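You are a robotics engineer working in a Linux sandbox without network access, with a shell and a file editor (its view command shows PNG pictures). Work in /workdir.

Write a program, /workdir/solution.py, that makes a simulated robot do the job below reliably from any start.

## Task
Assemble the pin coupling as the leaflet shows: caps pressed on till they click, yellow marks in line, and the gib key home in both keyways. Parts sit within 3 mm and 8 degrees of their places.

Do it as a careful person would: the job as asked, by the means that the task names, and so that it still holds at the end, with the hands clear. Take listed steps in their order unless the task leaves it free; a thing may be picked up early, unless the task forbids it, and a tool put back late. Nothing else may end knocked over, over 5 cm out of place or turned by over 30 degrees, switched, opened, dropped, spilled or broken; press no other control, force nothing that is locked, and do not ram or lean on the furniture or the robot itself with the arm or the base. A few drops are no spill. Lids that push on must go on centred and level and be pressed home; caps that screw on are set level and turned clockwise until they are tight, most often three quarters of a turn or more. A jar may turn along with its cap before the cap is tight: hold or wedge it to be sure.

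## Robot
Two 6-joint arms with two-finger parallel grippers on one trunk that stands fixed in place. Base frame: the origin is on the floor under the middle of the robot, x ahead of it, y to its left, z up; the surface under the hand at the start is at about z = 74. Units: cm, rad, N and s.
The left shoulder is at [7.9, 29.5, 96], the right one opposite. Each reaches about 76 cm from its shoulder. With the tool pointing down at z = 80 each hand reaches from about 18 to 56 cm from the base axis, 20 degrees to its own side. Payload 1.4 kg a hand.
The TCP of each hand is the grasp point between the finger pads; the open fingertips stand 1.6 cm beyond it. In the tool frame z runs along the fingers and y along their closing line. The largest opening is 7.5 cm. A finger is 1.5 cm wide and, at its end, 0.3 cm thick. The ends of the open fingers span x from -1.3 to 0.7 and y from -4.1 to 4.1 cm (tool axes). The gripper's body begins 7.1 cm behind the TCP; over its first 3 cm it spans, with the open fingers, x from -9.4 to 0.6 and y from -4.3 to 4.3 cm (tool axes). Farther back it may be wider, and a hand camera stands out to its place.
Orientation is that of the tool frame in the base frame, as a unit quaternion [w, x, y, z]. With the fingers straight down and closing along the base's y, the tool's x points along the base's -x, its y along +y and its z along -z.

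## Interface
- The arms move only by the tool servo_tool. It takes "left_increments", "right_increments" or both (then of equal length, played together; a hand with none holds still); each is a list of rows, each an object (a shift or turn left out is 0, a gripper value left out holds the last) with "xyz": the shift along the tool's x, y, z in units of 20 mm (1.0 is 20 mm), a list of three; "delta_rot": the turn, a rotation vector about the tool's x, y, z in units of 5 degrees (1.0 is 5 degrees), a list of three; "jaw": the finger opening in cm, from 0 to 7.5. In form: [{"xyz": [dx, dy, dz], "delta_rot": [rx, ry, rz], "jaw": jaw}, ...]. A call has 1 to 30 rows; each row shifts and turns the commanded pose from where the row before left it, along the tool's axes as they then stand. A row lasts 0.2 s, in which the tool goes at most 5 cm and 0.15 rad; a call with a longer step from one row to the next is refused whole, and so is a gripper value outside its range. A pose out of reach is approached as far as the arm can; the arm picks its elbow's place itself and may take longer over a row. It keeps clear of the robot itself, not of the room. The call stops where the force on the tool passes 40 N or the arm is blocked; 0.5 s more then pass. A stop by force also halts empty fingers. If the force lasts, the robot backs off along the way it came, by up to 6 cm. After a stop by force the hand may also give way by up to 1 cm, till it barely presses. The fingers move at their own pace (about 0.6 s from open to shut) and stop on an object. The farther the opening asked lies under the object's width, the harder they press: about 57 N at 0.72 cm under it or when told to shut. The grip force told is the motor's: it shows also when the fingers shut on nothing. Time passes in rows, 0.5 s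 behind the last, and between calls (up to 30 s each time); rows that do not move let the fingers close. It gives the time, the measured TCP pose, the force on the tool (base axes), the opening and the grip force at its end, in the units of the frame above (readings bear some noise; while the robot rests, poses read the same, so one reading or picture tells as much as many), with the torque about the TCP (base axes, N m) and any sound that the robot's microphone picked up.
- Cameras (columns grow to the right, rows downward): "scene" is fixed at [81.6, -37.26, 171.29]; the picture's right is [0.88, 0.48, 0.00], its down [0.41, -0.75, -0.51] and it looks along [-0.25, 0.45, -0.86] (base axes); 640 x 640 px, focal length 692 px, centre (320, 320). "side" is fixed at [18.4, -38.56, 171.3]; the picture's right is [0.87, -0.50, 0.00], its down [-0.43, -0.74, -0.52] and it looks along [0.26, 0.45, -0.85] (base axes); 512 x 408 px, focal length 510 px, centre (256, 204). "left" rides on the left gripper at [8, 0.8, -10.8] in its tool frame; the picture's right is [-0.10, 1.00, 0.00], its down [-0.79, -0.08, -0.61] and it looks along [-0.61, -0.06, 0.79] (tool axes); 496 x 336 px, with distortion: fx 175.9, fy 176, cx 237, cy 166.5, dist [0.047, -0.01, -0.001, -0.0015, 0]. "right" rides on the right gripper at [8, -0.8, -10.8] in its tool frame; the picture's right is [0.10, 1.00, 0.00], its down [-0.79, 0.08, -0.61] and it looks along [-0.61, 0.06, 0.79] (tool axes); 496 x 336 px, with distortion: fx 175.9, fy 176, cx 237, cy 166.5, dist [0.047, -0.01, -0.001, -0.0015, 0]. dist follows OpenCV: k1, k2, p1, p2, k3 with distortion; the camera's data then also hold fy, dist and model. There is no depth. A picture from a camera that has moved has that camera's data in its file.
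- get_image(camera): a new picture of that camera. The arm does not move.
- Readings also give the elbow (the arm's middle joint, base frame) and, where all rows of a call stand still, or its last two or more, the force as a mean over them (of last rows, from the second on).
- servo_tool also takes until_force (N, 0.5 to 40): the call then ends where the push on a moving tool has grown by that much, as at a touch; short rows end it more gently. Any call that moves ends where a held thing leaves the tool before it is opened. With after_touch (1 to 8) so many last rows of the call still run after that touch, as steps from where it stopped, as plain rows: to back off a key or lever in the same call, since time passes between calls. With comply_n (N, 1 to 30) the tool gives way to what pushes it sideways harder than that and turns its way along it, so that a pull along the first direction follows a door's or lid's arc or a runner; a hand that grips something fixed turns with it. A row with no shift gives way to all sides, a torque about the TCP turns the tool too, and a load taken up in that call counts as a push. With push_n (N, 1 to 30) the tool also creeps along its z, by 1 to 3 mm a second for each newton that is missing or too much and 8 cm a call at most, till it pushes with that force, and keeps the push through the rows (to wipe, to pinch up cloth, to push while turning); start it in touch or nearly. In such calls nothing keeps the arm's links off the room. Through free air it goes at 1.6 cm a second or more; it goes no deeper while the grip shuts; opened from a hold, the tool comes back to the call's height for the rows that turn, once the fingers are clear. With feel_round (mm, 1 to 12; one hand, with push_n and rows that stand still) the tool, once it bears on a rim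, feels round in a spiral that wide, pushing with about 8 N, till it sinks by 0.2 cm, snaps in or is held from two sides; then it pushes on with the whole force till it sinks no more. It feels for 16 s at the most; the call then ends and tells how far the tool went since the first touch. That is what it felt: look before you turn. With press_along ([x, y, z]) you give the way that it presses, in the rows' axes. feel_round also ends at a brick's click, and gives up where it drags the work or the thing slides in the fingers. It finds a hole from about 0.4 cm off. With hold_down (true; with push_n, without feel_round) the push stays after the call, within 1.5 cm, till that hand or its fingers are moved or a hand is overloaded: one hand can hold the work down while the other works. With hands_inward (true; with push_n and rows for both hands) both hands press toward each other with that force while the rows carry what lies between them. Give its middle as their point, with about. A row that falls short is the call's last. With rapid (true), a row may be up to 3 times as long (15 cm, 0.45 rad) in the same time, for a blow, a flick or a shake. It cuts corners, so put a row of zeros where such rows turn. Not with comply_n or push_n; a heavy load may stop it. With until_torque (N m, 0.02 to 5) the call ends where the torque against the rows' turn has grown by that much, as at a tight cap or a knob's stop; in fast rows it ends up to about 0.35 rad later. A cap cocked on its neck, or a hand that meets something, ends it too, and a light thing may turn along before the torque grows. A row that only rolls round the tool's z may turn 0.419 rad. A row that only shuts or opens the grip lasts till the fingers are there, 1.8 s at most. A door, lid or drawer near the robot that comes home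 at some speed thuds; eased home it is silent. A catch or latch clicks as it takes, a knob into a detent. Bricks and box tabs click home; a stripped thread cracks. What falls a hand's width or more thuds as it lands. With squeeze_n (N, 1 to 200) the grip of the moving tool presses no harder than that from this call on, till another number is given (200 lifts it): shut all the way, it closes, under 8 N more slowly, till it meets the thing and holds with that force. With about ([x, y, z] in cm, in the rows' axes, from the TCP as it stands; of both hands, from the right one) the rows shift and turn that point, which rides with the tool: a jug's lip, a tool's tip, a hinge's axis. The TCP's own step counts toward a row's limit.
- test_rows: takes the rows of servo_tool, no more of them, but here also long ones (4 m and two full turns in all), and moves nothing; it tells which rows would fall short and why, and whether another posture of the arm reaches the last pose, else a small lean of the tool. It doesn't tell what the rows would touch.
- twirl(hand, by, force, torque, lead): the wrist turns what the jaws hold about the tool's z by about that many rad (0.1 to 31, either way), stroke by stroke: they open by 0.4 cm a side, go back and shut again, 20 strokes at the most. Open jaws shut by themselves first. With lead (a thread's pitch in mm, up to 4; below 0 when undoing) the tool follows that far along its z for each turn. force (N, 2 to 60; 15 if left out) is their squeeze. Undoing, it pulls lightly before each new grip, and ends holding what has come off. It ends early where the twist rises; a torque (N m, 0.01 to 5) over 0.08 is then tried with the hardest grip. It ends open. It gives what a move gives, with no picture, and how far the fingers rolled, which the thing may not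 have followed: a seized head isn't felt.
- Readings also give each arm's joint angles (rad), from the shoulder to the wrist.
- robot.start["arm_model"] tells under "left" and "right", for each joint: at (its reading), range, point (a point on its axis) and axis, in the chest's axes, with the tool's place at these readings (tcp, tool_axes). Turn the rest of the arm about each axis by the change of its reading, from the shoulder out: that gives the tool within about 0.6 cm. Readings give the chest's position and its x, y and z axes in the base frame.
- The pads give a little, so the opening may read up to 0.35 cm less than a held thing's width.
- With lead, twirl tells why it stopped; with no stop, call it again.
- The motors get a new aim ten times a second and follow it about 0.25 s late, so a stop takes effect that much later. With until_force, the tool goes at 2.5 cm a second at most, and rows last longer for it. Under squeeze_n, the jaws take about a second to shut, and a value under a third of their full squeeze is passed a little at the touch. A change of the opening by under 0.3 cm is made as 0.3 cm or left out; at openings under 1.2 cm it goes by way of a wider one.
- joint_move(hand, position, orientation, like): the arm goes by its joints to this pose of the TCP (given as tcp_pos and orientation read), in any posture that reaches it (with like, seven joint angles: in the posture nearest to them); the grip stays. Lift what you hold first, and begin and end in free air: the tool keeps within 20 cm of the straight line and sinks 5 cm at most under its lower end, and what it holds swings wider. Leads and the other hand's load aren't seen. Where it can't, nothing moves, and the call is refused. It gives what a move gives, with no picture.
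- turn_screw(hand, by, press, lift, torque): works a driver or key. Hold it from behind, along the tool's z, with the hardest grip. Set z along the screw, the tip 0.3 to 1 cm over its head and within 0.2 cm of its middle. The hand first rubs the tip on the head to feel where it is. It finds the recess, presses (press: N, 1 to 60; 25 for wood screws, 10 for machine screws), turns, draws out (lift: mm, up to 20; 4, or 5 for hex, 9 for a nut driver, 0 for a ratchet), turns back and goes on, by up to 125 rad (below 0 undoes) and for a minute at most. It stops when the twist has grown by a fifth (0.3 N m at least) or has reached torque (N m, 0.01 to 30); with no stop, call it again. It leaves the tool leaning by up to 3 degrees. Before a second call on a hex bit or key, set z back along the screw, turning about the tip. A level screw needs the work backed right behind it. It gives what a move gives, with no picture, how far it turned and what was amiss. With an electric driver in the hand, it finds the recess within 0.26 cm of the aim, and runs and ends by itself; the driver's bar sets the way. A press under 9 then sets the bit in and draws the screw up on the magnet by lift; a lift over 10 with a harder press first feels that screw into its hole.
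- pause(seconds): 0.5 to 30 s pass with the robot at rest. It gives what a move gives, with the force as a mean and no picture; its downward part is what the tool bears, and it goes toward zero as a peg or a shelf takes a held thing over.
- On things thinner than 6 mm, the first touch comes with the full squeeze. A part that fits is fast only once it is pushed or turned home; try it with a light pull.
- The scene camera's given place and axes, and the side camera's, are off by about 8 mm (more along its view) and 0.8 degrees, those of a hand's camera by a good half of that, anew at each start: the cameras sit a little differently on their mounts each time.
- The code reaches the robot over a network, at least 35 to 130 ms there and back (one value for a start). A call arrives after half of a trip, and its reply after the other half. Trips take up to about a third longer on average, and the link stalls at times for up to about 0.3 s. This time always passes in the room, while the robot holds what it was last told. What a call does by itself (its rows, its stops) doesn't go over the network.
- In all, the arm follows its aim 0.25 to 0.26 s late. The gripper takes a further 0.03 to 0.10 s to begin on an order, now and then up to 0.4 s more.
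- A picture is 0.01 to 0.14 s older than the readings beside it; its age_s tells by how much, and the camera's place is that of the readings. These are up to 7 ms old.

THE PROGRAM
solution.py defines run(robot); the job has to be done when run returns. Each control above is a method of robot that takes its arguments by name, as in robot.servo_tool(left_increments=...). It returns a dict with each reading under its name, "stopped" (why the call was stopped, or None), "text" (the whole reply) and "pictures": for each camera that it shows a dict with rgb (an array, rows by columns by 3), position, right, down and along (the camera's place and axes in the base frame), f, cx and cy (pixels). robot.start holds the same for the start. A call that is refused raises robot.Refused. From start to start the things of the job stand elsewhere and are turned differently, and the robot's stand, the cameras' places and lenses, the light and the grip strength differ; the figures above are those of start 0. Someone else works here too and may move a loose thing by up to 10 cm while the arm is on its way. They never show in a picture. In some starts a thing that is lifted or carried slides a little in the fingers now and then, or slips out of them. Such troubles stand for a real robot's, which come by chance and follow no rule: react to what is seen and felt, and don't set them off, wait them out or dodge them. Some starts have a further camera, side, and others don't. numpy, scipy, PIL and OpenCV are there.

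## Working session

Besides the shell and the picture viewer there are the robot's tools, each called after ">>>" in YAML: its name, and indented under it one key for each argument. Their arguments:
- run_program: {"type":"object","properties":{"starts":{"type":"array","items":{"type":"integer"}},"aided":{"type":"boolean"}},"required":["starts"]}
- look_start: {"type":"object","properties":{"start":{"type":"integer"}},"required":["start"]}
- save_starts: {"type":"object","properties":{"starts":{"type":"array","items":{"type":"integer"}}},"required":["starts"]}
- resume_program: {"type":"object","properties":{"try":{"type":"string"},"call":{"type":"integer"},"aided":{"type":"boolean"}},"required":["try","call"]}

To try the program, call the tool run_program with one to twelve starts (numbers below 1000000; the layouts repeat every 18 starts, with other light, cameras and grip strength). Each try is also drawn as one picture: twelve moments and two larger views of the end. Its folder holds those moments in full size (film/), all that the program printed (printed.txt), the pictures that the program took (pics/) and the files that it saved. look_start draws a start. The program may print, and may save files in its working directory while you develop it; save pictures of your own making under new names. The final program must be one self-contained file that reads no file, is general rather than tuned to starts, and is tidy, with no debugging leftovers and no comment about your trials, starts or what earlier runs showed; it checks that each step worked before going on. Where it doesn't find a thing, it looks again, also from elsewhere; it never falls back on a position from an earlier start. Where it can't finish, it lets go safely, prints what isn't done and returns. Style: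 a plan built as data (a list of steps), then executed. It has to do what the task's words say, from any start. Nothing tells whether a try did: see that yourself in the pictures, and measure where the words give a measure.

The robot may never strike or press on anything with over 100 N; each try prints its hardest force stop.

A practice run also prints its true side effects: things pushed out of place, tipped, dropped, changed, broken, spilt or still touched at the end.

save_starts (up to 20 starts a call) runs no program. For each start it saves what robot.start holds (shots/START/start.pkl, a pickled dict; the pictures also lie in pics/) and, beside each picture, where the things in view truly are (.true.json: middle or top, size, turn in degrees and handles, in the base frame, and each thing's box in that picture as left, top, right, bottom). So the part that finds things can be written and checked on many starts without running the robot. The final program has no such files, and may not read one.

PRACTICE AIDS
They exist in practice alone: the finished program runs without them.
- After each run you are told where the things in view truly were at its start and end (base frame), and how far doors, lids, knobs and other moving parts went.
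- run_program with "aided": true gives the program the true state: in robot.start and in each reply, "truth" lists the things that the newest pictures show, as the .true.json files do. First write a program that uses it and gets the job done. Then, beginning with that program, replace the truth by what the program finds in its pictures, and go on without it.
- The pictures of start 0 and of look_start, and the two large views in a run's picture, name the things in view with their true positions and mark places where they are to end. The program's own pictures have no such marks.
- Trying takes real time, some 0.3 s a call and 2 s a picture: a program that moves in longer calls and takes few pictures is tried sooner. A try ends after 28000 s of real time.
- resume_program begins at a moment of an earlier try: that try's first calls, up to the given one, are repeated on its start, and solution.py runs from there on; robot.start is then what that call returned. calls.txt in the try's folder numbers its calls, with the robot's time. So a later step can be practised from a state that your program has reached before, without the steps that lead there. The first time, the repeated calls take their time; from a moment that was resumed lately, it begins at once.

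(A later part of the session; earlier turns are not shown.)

```bash
cd /workdir; cat > src/lib0.py <<'E'
import math, time, pickle
import numpy as np
import cv2
from scipy.spatial.transform import Rotation as Rot
np.set_printoptions(precision=2, suppress=True, linewidth=200)
rad, deg = math.radians, math.degrees
def qmat(q):
    return Rot.from_quat([q[1], q[2], q[3], q[0]]).as_matrix()
DOWN = np.diag([-1.0, 1.0, -1.0])
def rv(v): return cv2.Rodrigues(np.array(v, float))[0]
def logr(R): return Rot.from_matrix(R).as_rotvec()
def rz(a): return rv([0, 0, a])
def ry(a): return rv([0, a, 0])
def rx(a): return rv([a, 0, 0])
def att(head, tilt): return rz(rad(head)) @ ry(-rad(tilt)) @ DOWN
SIDE = {"left": 1, "right": -1}
UP, FORE, BEND = 26.4, math.hypot(24.5, 6), math.atan2(6, 24.5)
LO = np.array([-2.58, -1.53, 0.30, -1.53, -1.53, -2.05]); HI = np.array([2.58, 2.05, 3.05, 1.53, 1.53, 2.05])
def fk(side, q):
    a, s, e, w, y, r = q
    R = rz(a); p = np.array([6.0, 30.0 * SIDE[side], 96.0]) + R @ [2, 0, 0]
    R = R @ ry(s); p = p + R @ [0, 0, UP]
    R = R @ ry(e - math.pi / 2); p = p + R @ [24.5, 0, 6]
    R = R @ ry(w - math.pi / 2); p = p + R @ [0, 0, -7.4]
    R = R @ rx(y) @ rz(r); p = p + R @ [-4.4, 0, -16.63]
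    return p, R @ DOWN
def ik(side, p, R):
    W = p - R @ [4.4, 0, 16.63] - [6.0, 30.0 * SIDE[side], 96.0]
    a = math.atan2(W[1], W[0])
    M = rz(-a) @ R @ DOWN
    y = -math.asin(M[1, 2]); pitch = math.atan2(M[0, 2], M[2, 2]); r = math.atan2(M[1, 0], M[1, 1])
    u, v = math.hypot(W[0], W[1]) - 2 + 7.4 * math.sin(pitch), W[2] + 7.4 * math.cos(pitch)
    c = (u * u + v * v - UP ** 2 - FORE ** 2) / (2 * UP * FORE)
    if abs(c) > 1: return None
    b = math.acos(c)
    s = math.atan2(u, v) - math.atan2(FORE * math.sin(b), UP + FORE * math.cos(b))
    e = b + BEND
    return np.array([a, s, e, pitch - s - e + math.pi, y, r])
def ok(q, m=0.03): return q is not None and (q > LO + m).all() and (q < HI - m).all()
def rows_of(poses, jaw=None):
    rows = []
    for (p0, R0), (p1, R1) in zip(poses, poses[1:]):
        row = {"xyz": (R0.T @ (p1 - p0) / 2.0).tolist(), "delta_rot": (np.degrees(logr(R0.T @ R1)) / 5.0).tolist()}
        if jaw is not None: row["jaw"] = jaw
        rows.append(row)
    return rows
def line(p0, R0, p1, R1, step=3.0, turn=0.12):
    w = logr(R0.T @ R1)
    n = max(1, math.ceil(np.linalg.norm(p1 - p0) / step), math.ceil(np.linalg.norm(w) / turn))
    return [(p0 + (p1 - p0) * i / n, R0 @ rv(w * i / n)) for i in range(n + 1)]
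LOG = []
class Arm:
    def __init__(s, robot, name):
        s.robot, s.name = robot, name
        s.r = robot.start
        s.cp, s.cR = s.pose()
    def pose(s):
        return np.array(s.r[s.name + "_tcp_pos"]), qmat(s.r[s.name + "_orientation"])
    def play(s, poses, jaw=None, quiet=False, **kw):
        rows = rows_of(poses, jaw)
        for i in range(0, len(rows), 30):
            s.r = s.robot.servo_tool(**{s.name + "_increments": rows[i:i + 30]}, **kw)
        s.cp, s.cR = poses[-1]
        q, Q = s.pose()
        if not quiet: print(s.name, "t", s.r["clock"], "cmd", s.cp, "err", q - s.cp, "rot", np.degrees(logr(Q @ s.cR.T)), "F", s.r[s.name + "_ft_force"], s.r[s.name + "_grip_width"], s.r["stopped"])
        return s.r
    def go(s, p, R=None, jaw=None, step=3.0, **kw):
        p = np.array(p, float); R = s.cR if R is None else R
        P = line(s.cp, s.cR, p, R, step)
        if not all(ok(ik(s.name, *x), 0) for x in P[1:]): print("UNREACHABLE", p); return None
        return s.play(P, jaw, **kw)
    def goj(s, p, R, jaw=None):
        q0, q1 = ik(s.name, s.cp, s.cR), ik(s.name, np.array(p, float), R)
        if not ok(q1, 0): print("UNREACHABLE", p, q1); return None
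        n = 2
        while True:
            P = [fk(s.name, q0 + (q1 - q0) * i / n) for i in range(n + 1)]
            if all(np.linalg.norm(a[0] - b[0]) < 4 and np.linalg.norm(logr(a[1].T @ b[1])) < 0.13 for a, b in zip(P, P[1:])): break
            n += 1
        return s.play(P, jaw)
    def shot(s, tag, cam=None):
        r = s.robot.get_image(camera=cam or s.name)
        LOG.append(dict(tag=tag, arm=s.name, cam=cam or s.name, pic=r["pictures"][cam or s.name], truth=r.get("truth"), read={k: v for k, v in s.r.items() if k not in ("pictures", "truth", "text")}, cmd=(s.cp, s.cR)))
        return r
def dump(): pickle.dump(LOG, open("log.pkl", "wb"))
def heading(side, p): return deg(math.atan2(p[1] - 30 * SIDE[side], p[0] - 6))
E
cat > /tmp/k.py <<'E'
exec(open('/workdir/src/lib0.py').read())
for s in (0,1,5):
  d=pickle.load(open(f'/workdir/shots/{s}/start.pkl','rb'))
  for side in SIDE:
    q=ik(side,np.array(d[side+'_tcp_pos']),qmat(d[side+'_orientation']))
    print(q,d[side+'_joint angles'],fk(side,q)[0],d[side+'_tcp_pos'])
for z in (75,80,86,92):
  for tilt in (-20,-10,0,10,15,20,25,30,35,40,45,50,55,60):
    out=[]
    for h in (0,45,90,115):
        rs=[r for r in np.arange(5,90,.5) if ok(ik('left',np.array([6+r,30,z]),att(h,tilt)))]
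        out.append((float(rs[0]),float(rs[-1])) if rs else None)
    print(z,tilt,out)
E
python3 /tmp/k.py
```

```text
[-0.24  0.17  1.66  1.31 -0.01  0.23] [0.236, 0.168, 0.0, 1.658, 1.314, 1.566, 0.232] [32.35 22.52 97.64] [32.35, 22.52, 97.64]
[-0.32  0.11  1.74  1.3  -0.01  0.32] [-0.323, 0.103, 0.0, 1.745, 1.297, 1.58, -0.318] [ 29.88 -39.54  97.32] [29.88, -39.54, 97.32]
[ 0.65  0.07  1.77  1.3   0.01 -0.65] [-0.651, 0.068, 0.0, 1.773, 1.295, 1.578, -0.646] [24.71 47.73 97.54] [24.71, 47.73, 97.54]
[ 0.74  0.24  1.46  1.44  0.   -0.73] [0.74, 0.239, 0.0, 1.463, 1.435, 1.566, 0.735] [ 26.23  -7.41 100.36] [26.23, -7.41, 100.36]
[-0.76  0.28  1.52  1.33 -0.01  0.76] [0.761, 0.278, 0.0, 1.522, 1.333, 1.564, 0.756] [26.63  6.04 97.65] [26.63, 6.04, 97.65]
[ 0.46  0.14  1.69  1.31  0.   -0.46] [0.463, 0.136, 0.0, 1.693, 1.306, 1.566, 0.457] [ 29.27 -16.11  97.63] [29.27, -16.11, 97.63]
75 -20 [(5.0, 40.0), (5.0, 43.5), (5.0, 52.0), (8.0, 57.5)]
75 -10 [(5.0, 45.0), (5.0, 47.0), (7.5, 52.5), (12.0, 56.5)]
75 0 [(6.5, 49.0), (7.5, 50.0), (10.0, 53.0), (12.0, 55.0)]
75 10 [(11.0, 53.0), (11.0, 53.0), (11.0, 53.0), (11.0, 53.5)]
75 15 [(13.0, 55.0), (12.5, 54.5), (11.0, 53.0), None]
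75 20 [(15.0, 57.5), (13.5, 56.0), (10.5, 53.0), None]
75 25 [(17.5, 59.5), (15.0, 57.5), (9.5, 53.0), None]
75 30 [(19.5, 61.5), (16.0, 59.0), (11.0, 52.5), None]
75 35 [(21.5, 63.5), (17.0, 60.5), (15.5, 52.5), None]
75 40 [(23.5, 65.5), (18.0, 62.0), (20.0, 52.0), None]
75 45 [(25.5, 67.0), (18.5, 63.0), (25.5, 51.5), None]
75 50 [(27.0, 69.0), (18.5, 64.5), (32.0, 50.5), None]
75 55 [(28.5, 70.5), (12.5, 65.5), (40.5, 49.5), None]
75 60 [(33.5, 71.5), (14.0, 66.5), None, None]
80 -20 [(5.0, 39.0), (5.0, 42.5), (5.0, 51.5), (5.0, 57.0)]
80 -10 [(5.0, 44.0), (5.0, 46.5), (5.0, 52.0), (7.0, 56.0)]
80 0 [(5.0, 48.5), (5.0, 49.5), (5.5, 52.5), (7.5, 54.5)]
80 10 [(6.0, 52.5), (6.0, 52.5), (6.0, 52.5), (6.5, 52.5)]
80 15 [(8.5, 54.5), (7.5, 54.0), (6.0, 52.5), None]
80 20 [(11.0, 57.0), (9.0, 55.5), (5.0, 52.5), None]
80 25 [(14.0, 59.0), (10.5, 57.0), (7.0, 52.5), None]
80 30 [(16.5, 61.0), (11.5, 58.5), (11.0, 52.0), None]
80 35 [(19.5, 63.0), (13.0, 60.0), (15.5, 52.0), None]
80 40 [(22.0, 65.0), (13.5, 61.5), (20.0, 51.5), None]
80 45 [(24.5, 67.0), (14.0, 63.0), (25.5, 50.5), None]
80 50 [(27.0, 69.0), (11.0, 64.0), (32.0, 50.0), None]
80 55 [(28.5, 70.5), (12.5, 65.5), (40.5, 48.5), None]
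80 60 [(30.0, 72.0), (14.0, 66.5), None, None]
86 -20 [(5.0, 35.5), (5.0, 39.5), (5.0, 50.0), (5.0, 56.0)]
86 -10 [(5.0, 41.5), (5.0, 44.0), (5.0, 50.5), (5.0, 54.5)]
86 0 [(5.0, 46.5), (5.0, 48.0), (5.0, 51.0), (5.0, 53.0)]
86 10 [(5.0, 51.0), (5.0, 51.0), (5.0, 51.0), (5.0, 50.5)]
86 15 [(5.0, 53.5), (5.0, 52.5), (5.0, 51.0), None]
86 20 [(5.0, 55.5), (5.0, 54.0), (5.0, 51.0), None]
86 25 [(5.0, 57.5), (5.0, 55.5), (7.0, 50.5), None]
86 30 [(6.5, 60.0), (5.0, 57.5), (11.0, 50.0), None]
86 35 [(9.0, 62.0), (6.5, 59.0), (15.5, 50.0), None]
86 40 [(11.5, 64.0), (8.0, 60.5), (20.0, 49.0), None]
86 45 [(13.5, 66.0), (9.5, 62.0), (25.5, 48.5), None]
86 50 [(21.0, 68.0), (11.0, 63.5), (32.0, 47.0), None]
86 55 [(25.0, 70.0), (12.5, 64.5), (40.5, 45.5), None]
86 60 [(28.0, 71.5), (14.0, 66.0), None, None]
92 -20 [(5.0, 29.5), (5.0, 34.0), (5.0, 47.0), (5.0, 54.0)]
92 -10 [(5.0, 37.0), (5.0, 39.5), (5.0, 47.5), (5.5, 52.0)]
92 0 [(5.0, 43.5), (5.0, 44.5), (5.0, 47.5), (6.0, 49.5)]
92 10 [(5.0, 49.0), (5.0, 48.5), (5.5, 47.5), (7.5, 46.0)]
92 15 [(5.0, 51.0), (5.0, 50.5), (6.5, 47.5), None]
92 20 [(5.0, 53.5), (5.0, 52.0), (7.5, 47.0), None]
92 25 [(5.0, 55.5), (6.0, 53.5), (8.5, 47.0), None]
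92 30 [(5.0, 58.0), (7.0, 55.0), (11.0, 46.5), None]
92 35 [(6.0, 60.0), (8.5, 57.0), (15.5, 45.5), None]
92 40 [(8.0, 62.5), (9.5, 58.5), (20.0, 44.5), None]
92 45 [(10.5, 64.5), (10.5, 60.0), (25.5, 43.5), None]
92 50 [(13.0, 66.5), (11.5, 61.5), (32.0, 41.0), None]
92 55 [(15.5, 68.5), (12.5, 63.5), None, None]
92 60 [(17.5, 70.5), (14.0, 65.0), None, None]
```

```bash
cd /workdir; cat > /tmp/k.py <<'E'
exec(open('/workdir/src/lib0.py').read())
d=pickle.load(open(f'/workdir/shots/0/start.pkl','rb'))
def ray(p,u,v): return p['position'],p['along']+p['right']*(u-p['cx'])/p['f']+p['down']*(v-p['cy'])/p['f']
def hit(p,u,v,z):
    o,r=ray(p,u,v);return o+r*(z-o[2])/r[2]
for z in (77,78,79): print(hit(d['pictures']['scene'],284,319,z),hit(d['pictures']['side'],271,206,z))
for u,v in ((225,240),(235,312),(224,372),(152,462),(207,418)): print(hit(d['pictures']['scene'],u,v,74.8))
for z in (76,82):
 for h in (110,120,130,140,150,160,180):
  out=[]
  for tilt in (-10,-15,-20,-25,-30,-35,-40,-50):
        rs=[r for r in np.arange(5,90,.5) if ok(ik('left',np.array([6+r,30,z]),att(h,tilt)))]
        out.append((float(rs[0]),float(rs[-1])) if rs else None)
  print(z,h,out)
E
python3 /tmp/k.py
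```

```text
[49.4  9.4 77. ] [50.04  9.57 77.  ]
[49.74  8.91 78.  ] [49.71  9.06 78.  ]
[50.08  8.41 79.  ] [49.37  8.55 79.  ]
[31.51 19.39 74.8 ]
[40.95  7.78 74.8 ]
[45.33 -2.29 74.8 ]
[ 44.1  -19.54  74.8 ]
[47.27 -9.98 74.8 ]
76 110 [(10.5, 55.5), (9.0, 56.0), (5.0, 56.5), (5.0, 56.5), (5.0, 57.0), (5.0, 57.0), (5.0, 57.0), (5.0, 57.0)]
76 120 [(12.5, 57.0), (12.0, 58.0), (10.5, 58.5), (5.0, 59.0), (5.0, 59.5), (5.0, 60.0), (5.0, 60.5), (5.0, 61.5)]
76 130 [(14.5, 25.5), (15.0, 29.5), (14.5, 33.0), (5.0, 35.5), (5.0, 37.5), (5.0, 38.5), (5.0, 39.0), (5.0, 38.0)]
76 140 [None, (17.5, 18.0), (18.0, 20.5), (18.5, 22.5), (5.0, 24.0), (5.0, 25.5), (5.0, 26.5), (5.0, 27.0)]
76 150 [None, None, None, None, (5.0, 5.5), (5.0, 8.0), (5.0, 10.5), (5.0, 16.5)]
76 160 [None, None, None, None, None, (6.0, 7.0), (6.5, 9.0), (7.0, 13.5)]
76 180 [None, None, None, None, None, None, None, None]
82 110 [(5.0, 55.0), (5.0, 55.5), (5.0, 56.0), (5.0, 56.0), (5.0, 56.5), (5.0, 57.0), (5.0, 57.0), (5.0, 57.5)]
82 120 [(5.0, 56.5), (5.0, 57.0), (5.0, 58.0), (5.0, 58.5), (5.0, 59.5), (5.0, 60.0), (5.0, 60.5), (5.0, 62.0)]
82 130 [(5.0, 25.5), (5.0, 29.5), (5.0, 33.0), (5.0, 35.5), (5.0, 37.5), (5.0, 38.5), (5.0, 39.0), (5.0, 38.0)]
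82 140 [(5.0, 15.5), (5.0, 18.0), (5.0, 20.5), (5.0, 22.5), (5.0, 24.0), (5.0, 25.5), (5.0, 26.5), (5.0, 27.0)]
82 150 [(5.0, 11.0), (13.5, 13.5), (5.0, 5.0), (5.0, 6.0), (5.0, 7.0), (5.0, 8.5), (5.0, 10.0), (5.0, 13.5)]
82 160 [None, None, None, (5.0, 5.0), (5.5, 6.0), (6.0, 7.0), (6.5, 8.5), (7.0, 11.0)]
82 180 [None, None, None, None, None, None, None, None]
```

```bash
cd /workdir; cat > src/e2.py <<'E'
def run(robot):
    L = Arm(robot, "left"); Rr = Arm(robot, "right")
    def visit(A, tag, p, tilt, dh=0, ahead=3.0, zs=(86,)):
        h = heading(A.name, p) + dh
        R = att(h, tilt)
        d = np.array([math.cos(rad(h)), math.sin(rad(h)), 0])
        top = np.array([p[0], p[1], 88]) + d * ahead
        if A.goj(top, R) is None: return
        for z in zs:
            A.go([top[0], top[1], z]); A.shot(tag)
        A.go(top)
    B = (49.7, 9.0)
    visit(L, "base0", B, 0, 0, -3, (84, 81.5))
    visit(L, "base20", B, 20, 0, 0, (84, 81.5))
    visit(L, "base20b", B, 20, 0, 4, (81.5,))
    visit(L, "base30", B, 30, 0, 5, (84, 81.5))
    visit(L, "base90", B, 0, 90, 0, (84, 81.5))
    visit(L, "base-90", B, 0, -90, 0, (84, 81.5))
    visit(L, "pin", (37.8, 54.5), 35, 0, 6, (80,))
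    visit(L, "pin", (37.8, 54.5), 35, 0, 0, (80,))
    visit(L, "shaft", (49.2, 57.2), 35, 0, 4, (83,))
    visit(L, "shaft", (49.2, 57.2), 0, -90, 2, (83,))
    visit(L, "washer", (46.6, 39.1), 35, 0, 7, (80,))
    visit(L, "key", (56.8, 32.4), 35, 0, 6, (81,))
    visit(L, "key", (56.8, 32.4), 0, 90, 2, (81,))
    visit(L, "cent", (64.9, 24.8), 38, 0, 3, (79,))
    L.goj([30, 35, 97], att(0, 0))
    visit(Rr, "buffer", (49.4, -28.2), 35, 0, 7, (78,))
    visit(Rr, "cap", (44.7, -19.4), 35, 0, 7, (78,))
    visit(Rr, "upper", (64.4, -18.5), 35, 0, 2, (81,))
    dump()
E
cat src/lib0.py src/e2.py > solution.py
```

```text
(no output)
```

>>> run_program:
  starts: [0]
  aided: true

```text
start 0: the program ran to its end; ended at 76 s after 71 calls; force stops 0; side effects: none; picture: runs/004_start0/film.png
truly, at the start (base frame, cm): drive pin middle [50.2, 20.8, 76.2], turned 7.0 degrees; brass pin washer middle [46.9, 43.9, 76.2], turned -93.0 degrees; rubber buffer middle [64.2, 5.8, 74.8], turned -58.0 degrees; drive pin middle [37.8, 54.5, 76.2], turned -46.0 degrees; brass pin washer middle [46.6, 39.1, 76.2], turned -93.0 degrees; rubber buffer middle [49.4, -28.2, 74.8], turned 151.0 degrees; drive pin middle [39.2, 22.4, 76.2], turned -52.0 degrees; brass pin washer middle [46.4, 34.3, 76.2], turned -93.0 degrees; rubber buffer middle [59.6, -5.1, 74.8], turned 113.0 degrees; drive pin middle [43.5, 16.4, 76.2], turned -126.0 degrees; brass pin washer middle [46.1, 29.5, 76.2], turned -93.0 degrees; rubber buffer middle [48.1, -9.7, 74.8], turned 7.0 degrees; centring piece middle [64.9, 24.8, 75.1], turned 125.0 degrees; upper coupling half middle [64.4, -18.5, 75.7], turned 171.0 degrees; keywayed shaft middle [49.2, 57.2, 77.1],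 turned 2.0 degrees; gib key middle [56.8, 32.4, 76.5], turned -99.0 degrees
truly, at the end (base frame, cm): drive pin middle [50.2, 20.8, 76.2], turned 7.0 degrees; brass pin washer middle [46.9, 43.9, 76.2], turned -93.0 degrees; rubber buffer middle [64.2, 5.8, 74.8], turned -58.0 degrees; drive pin middle [37.8, 54.5, 76.2], turned -46.0 degrees; brass pin washer middle [46.6, 39.1, 76.2], turned -93.0 degrees; rubber buffer middle [49.4, -28.2, 74.8], turned 151.0 degrees; drive pin middle [39.2, 22.4, 76.2], turned -52.0 degrees; brass pin washer middle [46.4, 34.3, 76.2], turned -93.0 degrees; rubber buffer middle [59.6, -5.1, 74.8], turned 113.0 degrees; drive pin middle [43.5, 16.4, 76.2], turned -126.0 degrees; brass pin washer middle [46.1, 29.5, 76.2], turned -93.0 degrees; rubber buffer middle [48.1, -9.7, 74.8], turned 7.0 degrees; centring piece middle [64.9, 24.8, 75.1], turned 125.0 degrees; upper coupling half middle [64.4, -18.5, 75.7], turned 171.0 degrees; keywayed shaft middle [49.2, 57.2, 77.1], turned 2.0 degrees; gib key middle [56.8, 32.4, 76.5], turned -99.0 degrees
.25  0.1 ] F [-3.5, -2.0, -1.6] 7.5 None
left t 46.4 cmd [52.58 59.33 83.  ] err [-0.06 -0.03  0.38] rot [ 0.08 -0.11  0.08] F [1.2, -0.3, 0.9] 7.5 None
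left t 47.5 cmd [52.58 59.33 88.  ] err [-0.02  0.02 -0.16] rot [0.02 0.1  0.1 ] F [-2.8, -1.3, -1.5] 7.5 None
UNREACHABLE [50.27 55.51 88.  ] None
left t 49.1 cmd [53.43 40.63 88.  ] err [-0.19  0.07 -0.09] rot [-0.18  0.22  0.07] F [3.9, 1.8, -0.4] 7.5 None
left t 50.4 cmd [53.43 40.63 80.  ] err [-0.02 -0.02  0.15] rot [-0.18 -0.14 -0.18] F [-0.6, 1.3, 1.6] 7.5 None
left t 51.7 cmd [53.43 40.63 88.  ] err [-0.02  0.02 -0.16] rot [-0.15 -0.03  0.08] F [-0.1, -0.5, -1.4] 7.5 None
left t 53.1 cmd [62.79 32.68 88.  ] err [ 0.12 -0.11  0.25] rot [-0.1  -0.28 -0.09] F [-3.7, 0.2, -0.4] 7.5 None
left t 54.3 cmd [62.79 32.68 81.  ] err [ 0.04 -0.11  0.36] rot [-0.21 -0.06 -0.13] F [-1.6, -0.8, 1.3] 7.5 None
left t 55.6 cmd [62.79 32.68 88.  ] err [ 0.1  -0.15 -0.12] rot [-0.22  0.19 -0.13] F [-0.4, -0.2, -1.9] 7.5 None
UNREACHABLE [56.71 34.4  88.  ] None
left t 56.8 cmd [67.89 24.54 88.  ] err [ 0.04 -0.02  0.31] rot [-0.25 -0.09  0.11] F [-6.9, 0.7, -1.2] 7.5 None
left t 58.0 cmd [67.89 24.54 79.  ] err [ 0.07 -0.07  0.33] rot [-0.2   0.05  0.01] F [-4.6, 0.4, 1.3] 7.5 None
left t 59.3 cmd [67.89 24.54 88.  ] err [ 0.07 -0.05 -0.12] rot [-0.19  0.27  0.  ] F [-2.6, 0.4, -0.8] 7.5 None
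left t 62.3 cmd [30. 35. 97.] err [ 0.19 -0.25 -0.02] rot [ 0.11 -0.23  0.34] F [2.8, 0.0, 0.0] 7.5 None
right t 64.5 cmd [ 56.39 -27.91  88.  ] err [-0.18  0.07  0.02] rot [-0.21  0.08  0.2 ] F [-3.4, -0.6, 0.2] 7.5 None
right t 66.0 cmd [ 56.39 -27.91  78.  ] err [0.01 0.03 0.2 ] rot [-0.18 -0.03  0.09] F [-1.6, 1.3, 0.8] 7.5 None
right t 67.5 cmd [ 56.39 -27.91  88.  ] err [-0.01  0.04 -0.15] rot [-0.18  0.08  0.09] F [-0.6, 0.2, -0.5] 7.5 None
right t 68.8 cmd [ 51.45 -17.55  88.  ] err [-0.08  0.1  -0.1 ] rot [0.02 0.11 0.24] F [-2.8, -0.4, 0.9] 7.5 None
right t 70.2 cmd [ 51.45 -17.55  78.  ] err [-0.    0.04  0.09] rot [-0.05  0.1   0.1 ] F [-0.9, -0.2, 1.6] 7.5 None
right t 71.7 cmd [ 51.45 -17.55  88.  ] err [-0.12 -0.04 -0.21] rot [-0.04 -0.01  0.1 ] F [0.5, -0.6, -1.6] 7.5 None
right t 73.5 cmd [ 66.36 -18.11  88.  ] err [0.12 0.01 0.27] rot [ 0.1  -0.59  0.19] F [-5.6, -0.6, -0.5] 7.5 None
right t 74.7 cmd [ 66.36 -18.11  81.  ] err [-0.06  0.03  0.25] rot [-0.05 -0.23  0.16] F [2.5, 0.8, 0.6] 7.5 None
right t 76.1 cmd [ 66.36 -18.11  88.  ] err [ 0.04  0.1  -0.05] rot [-0.04 -0.34  0.15] F [4.8, 0.2, -1.2] 7.5 None
```

```bash
cd /workdir; ls runs/004_start0; cat > tools.py <<'E'
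import pickle, numpy as np, cv2
from PIL import Image
def sheet(ims, path, cols=3, tags=None, scale=1, interp=cv2.INTER_CUBIC):
    ims=[cv2.resize(i,None,fx=scale,fy=scale,interpolation=interp) if scale!=1 else i.copy() for i in ims]
    h=max(i.shape[0] for i in ims);w=max(i.shape[1] for i in ims)
    rows=(len(ims)+cols-1)//cols
    S=np.zeros((rows*h,cols*w,3),np.uint8)
    for k,i in enumerate(ims):
        i=np.ascontiguousarray(i)
        if tags: cv2.putText(i,str(tags[k]),(3,14),0,0.45,(255,255,0),1,cv2.LINE_AA)
        S[k//cols*h:k//cols*h+i.shape[0],k%cols*w:k%cols*w+i.shape[1]]=i
    Image.fromarray(S).save(path)
E
python3 -c "
from tools import *
L=pickle.load(open('runs/004_start0/log.pkl','rb'))
sheet([l['pic']['rgb'][::-1,::-1] for l in L],'v/a.png',3,[f'{i} '+l['tag'] for i,l in enumerate(L)])
"
```

```text
calls.txt
film
film.png
log.pkl
pics
printed.txt
solution.py
```

View /workdir/v/a.png

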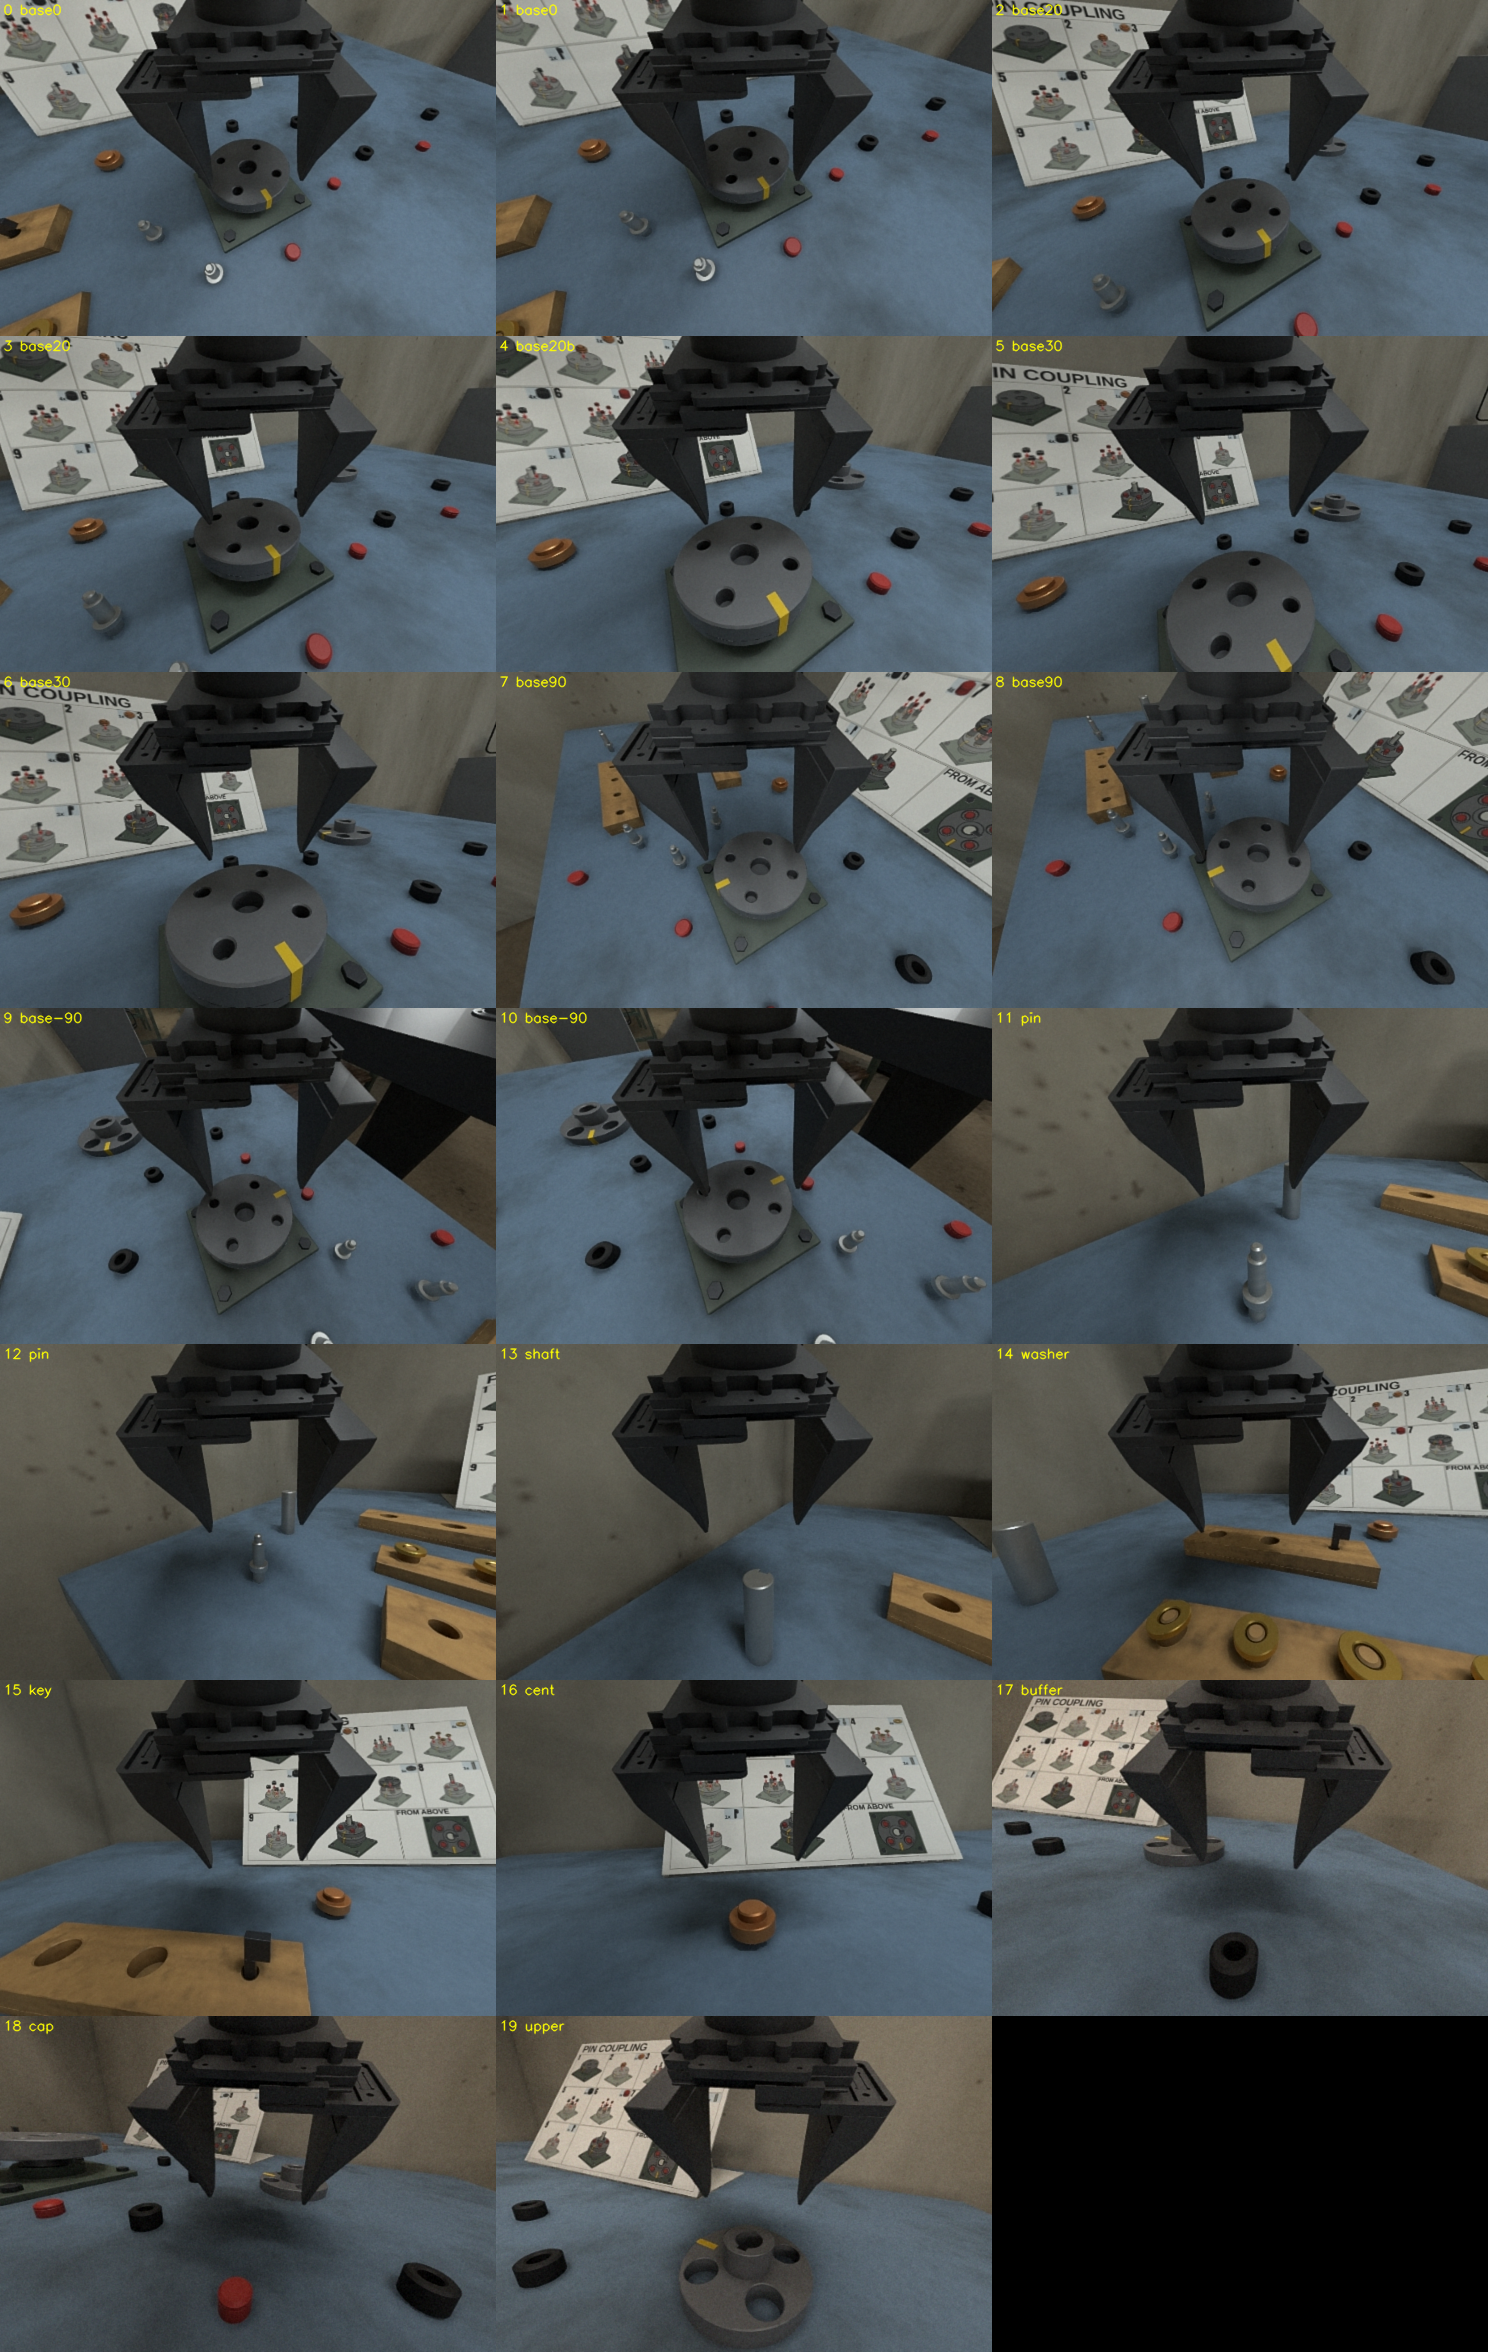

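```bash
cd /workdir; python3 -c "
from tools import *
L=pickle.load(open('runs/004_start0/log.pkl','rb'))
def c(i,x,y,r): 
    im=L[i]['pic']['rgb'][::-1,::-1]; im=np.pad(im,((100,100),(100,100),(0,0)))[y+100-r:y+100+r,x+100-r:x+100+r]
    im=(255*(im/255.)**0.7).astype(np.uint8)
    return cv2.resize(im,(500,500),interpolation=cv2.INTER_CUBIC)
sheet([c(11,264,272,50),c(13,263,270,55),c(14,263,290,45),c(15,255,275,40),c(16,256,245,40),c(17,241,283,45),c(18,235,283,35),c(19,250,270,70),c(6,247,260,85)],'v/a.png',3)
"
```

```text
(no output)
```

View /workdir/v/a.png

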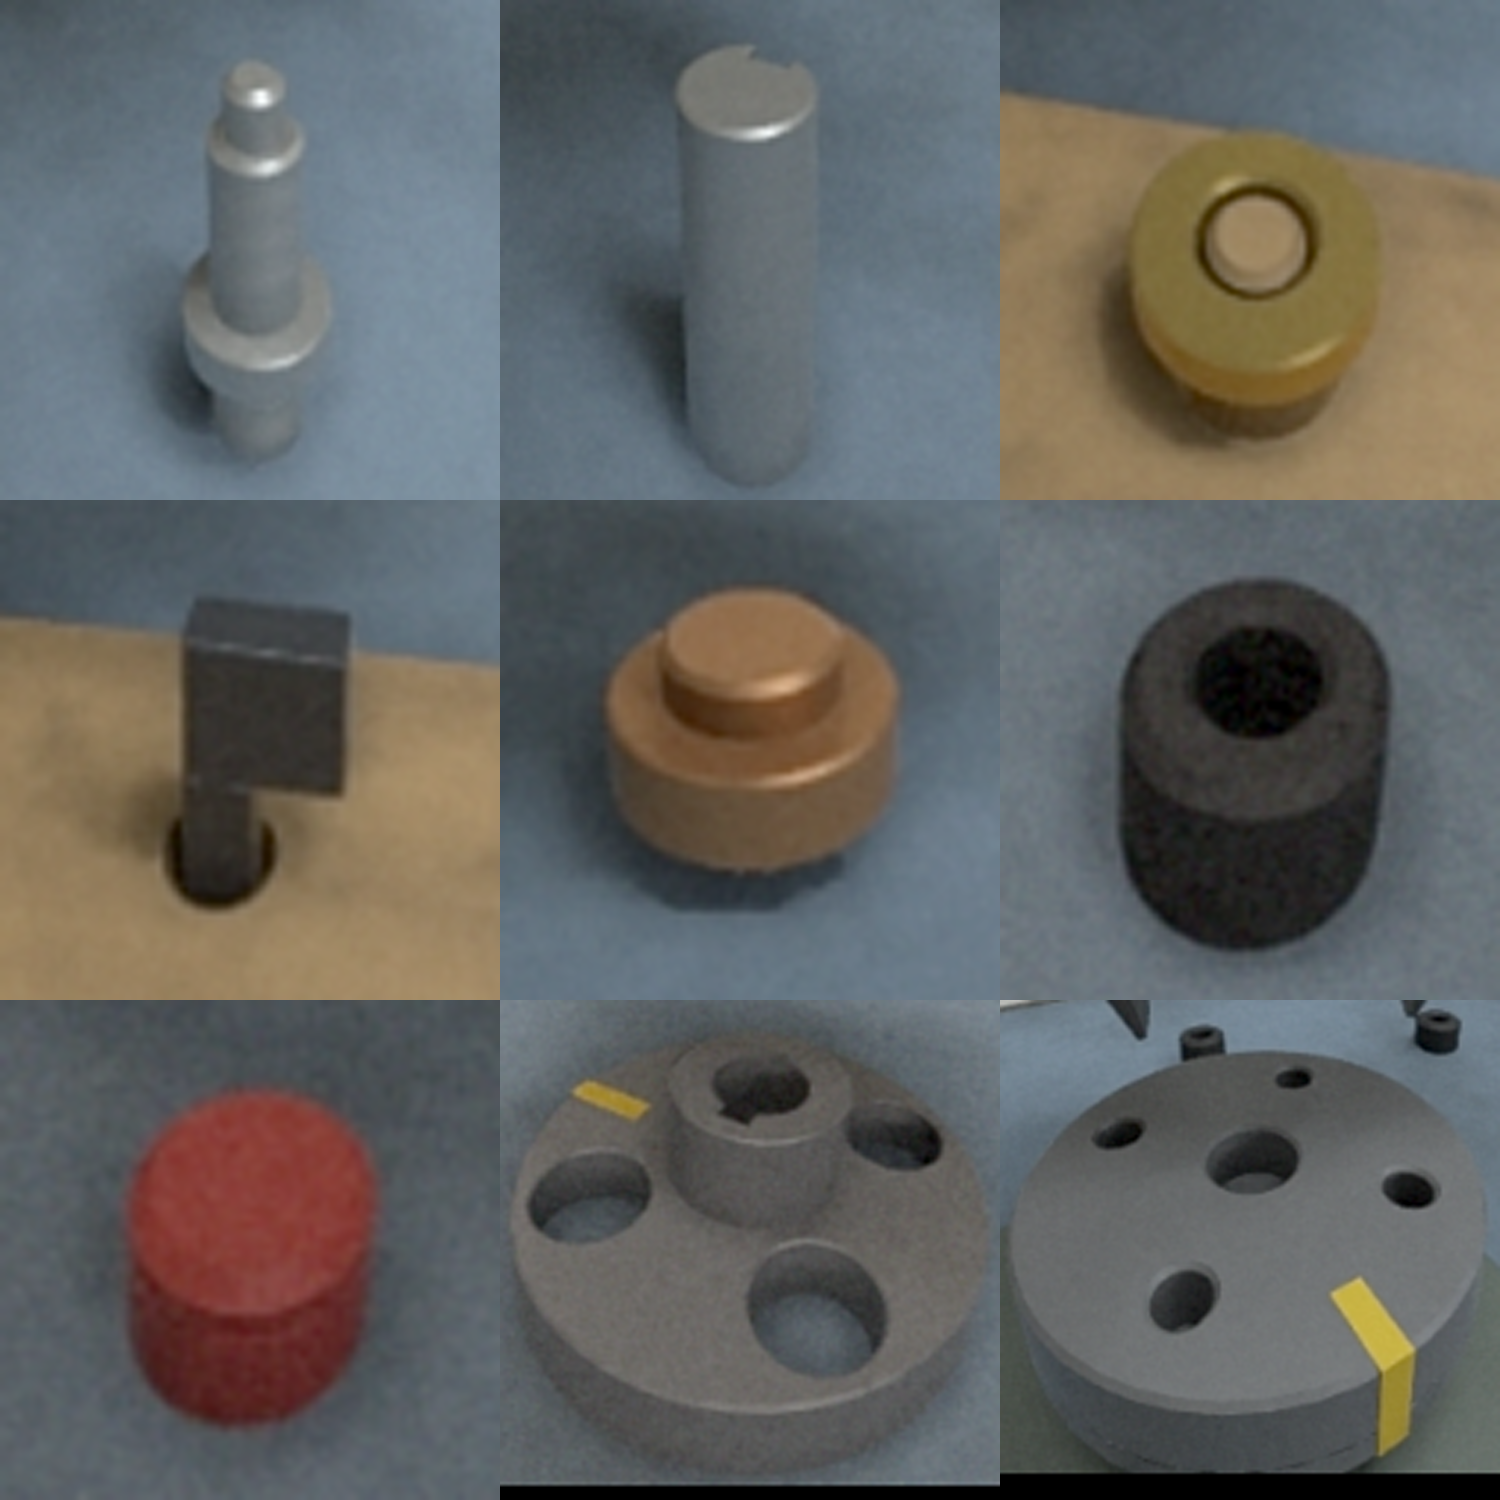

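```bash
cd /workdir; cat > ana.py <<'E'
exec(open('/workdir/src/lib0.py').read())
from tools import *
from scipy.ndimage import map_coordinates
from scipy.optimize import least_squares
class Cam:
    def __init__(s, pic):
        s.rgb=pic['rgb']; s.f=np.array([pic['f'],pic.get('fy',pic['f'])]); s.c=np.array([pic['cx'],pic['cy']])-0.5*0
        s.d=np.array(pic.get('dist',np.zeros(5)),float)
        R=np.c_[pic['right'],pic['down'],pic['along']]; u,_,vt=np.linalg.svd(R); s.R=u@vt; s.p=np.array(pic['position'],float)
        s.img=s.rgb.astype(np.float32)
    def proj(s,X,R=None,p=None):
        R=s.R if R is None else R; p=s.p if p is None else p
        c=(X-p)@R; x=c[...,0]/c[...,2]; y=c[...,1]/c[...,2]; r2=x*x+y*y
        k1,k2,p1,p2,k3=s.d; g=1+r2*(k1+r2*(k2+r2*k3))
        return np.stack([x*g+2*p1*x*y+p2*(r2+2*x*x),y*g+p1*(r2+2*y*y)+2*p2*x*y],-1)*s.f+s.c
    def ray(s,uv):
        K=np.array([[s.f[0],0,s.c[0]],[0,s.f[1],s.c[1]],[0,0,1]])
        n=cv2.undistortPoints(np.array(uv,float).reshape(-1,1,2),K,s.d).reshape(-1,2)
        return np.c_[n,np.ones(len(n))]@s.R.T
    def hit(s,uv,z):
        r=s.ray(uv); return s.p+r*((z-s.p[2])/r[:,2])[:,None]
    def sample(s,uv):
        sh=uv.shape[:-1]; m=uv.reshape(-1,sh[-1],2).astype(np.float32)
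        return cv2.remap(s.img,m[...,0],m[...,1],cv2.INTER_CUBIC,borderMode=cv2.BORDER_REPLICATE).reshape(*sh,3)
    def rect(s,c,z,half,res=30):
        g=np.arange(-half,half,1/res); X=np.stack(np.broadcast_arrays(c[0]-g[:,None],c[1]-g[None,:],z),-1)
        return np.clip(s.sample(s.proj(X)),0,255).astype(np.uint8)
E
python3 - <<'E'
exec(open('/workdir/ana.py').read())
L=pickle.load(open('runs/004_start0/log.pkl','rb'))
ims=[]
for l in L[:11]:
    c=Cam(l['pic']); im=c.rect((49.7,9),78,9,22); im=(255*(im/255.)**0.7).astype(np.uint8)
    cv2.circle(im,(198,198),int(4.9*22),(255,0,0),1,cv2.LINE_AA); ims.append(im)
sheet(ims,'v/a.png',4)
print(L[0]['truth'][:2])
E
```

```text
[{'name': 'drive pin', 'centre': [50.2, 20.8, 76.2], 'size': [1.6, 1.6, 4.5], 'yaw': 7.0, 'tilt': 0, 'foot_top_z': [74.0, 78.5]}, {'name': 'brass pin washer', 'centre': [46.9, 43.9, 76.2], 'size': [2.2, 2.2, 0.4], 'yaw': -93.0, 'tilt': 0, 'foot_top_z': [76.0, 76.4]}]
```

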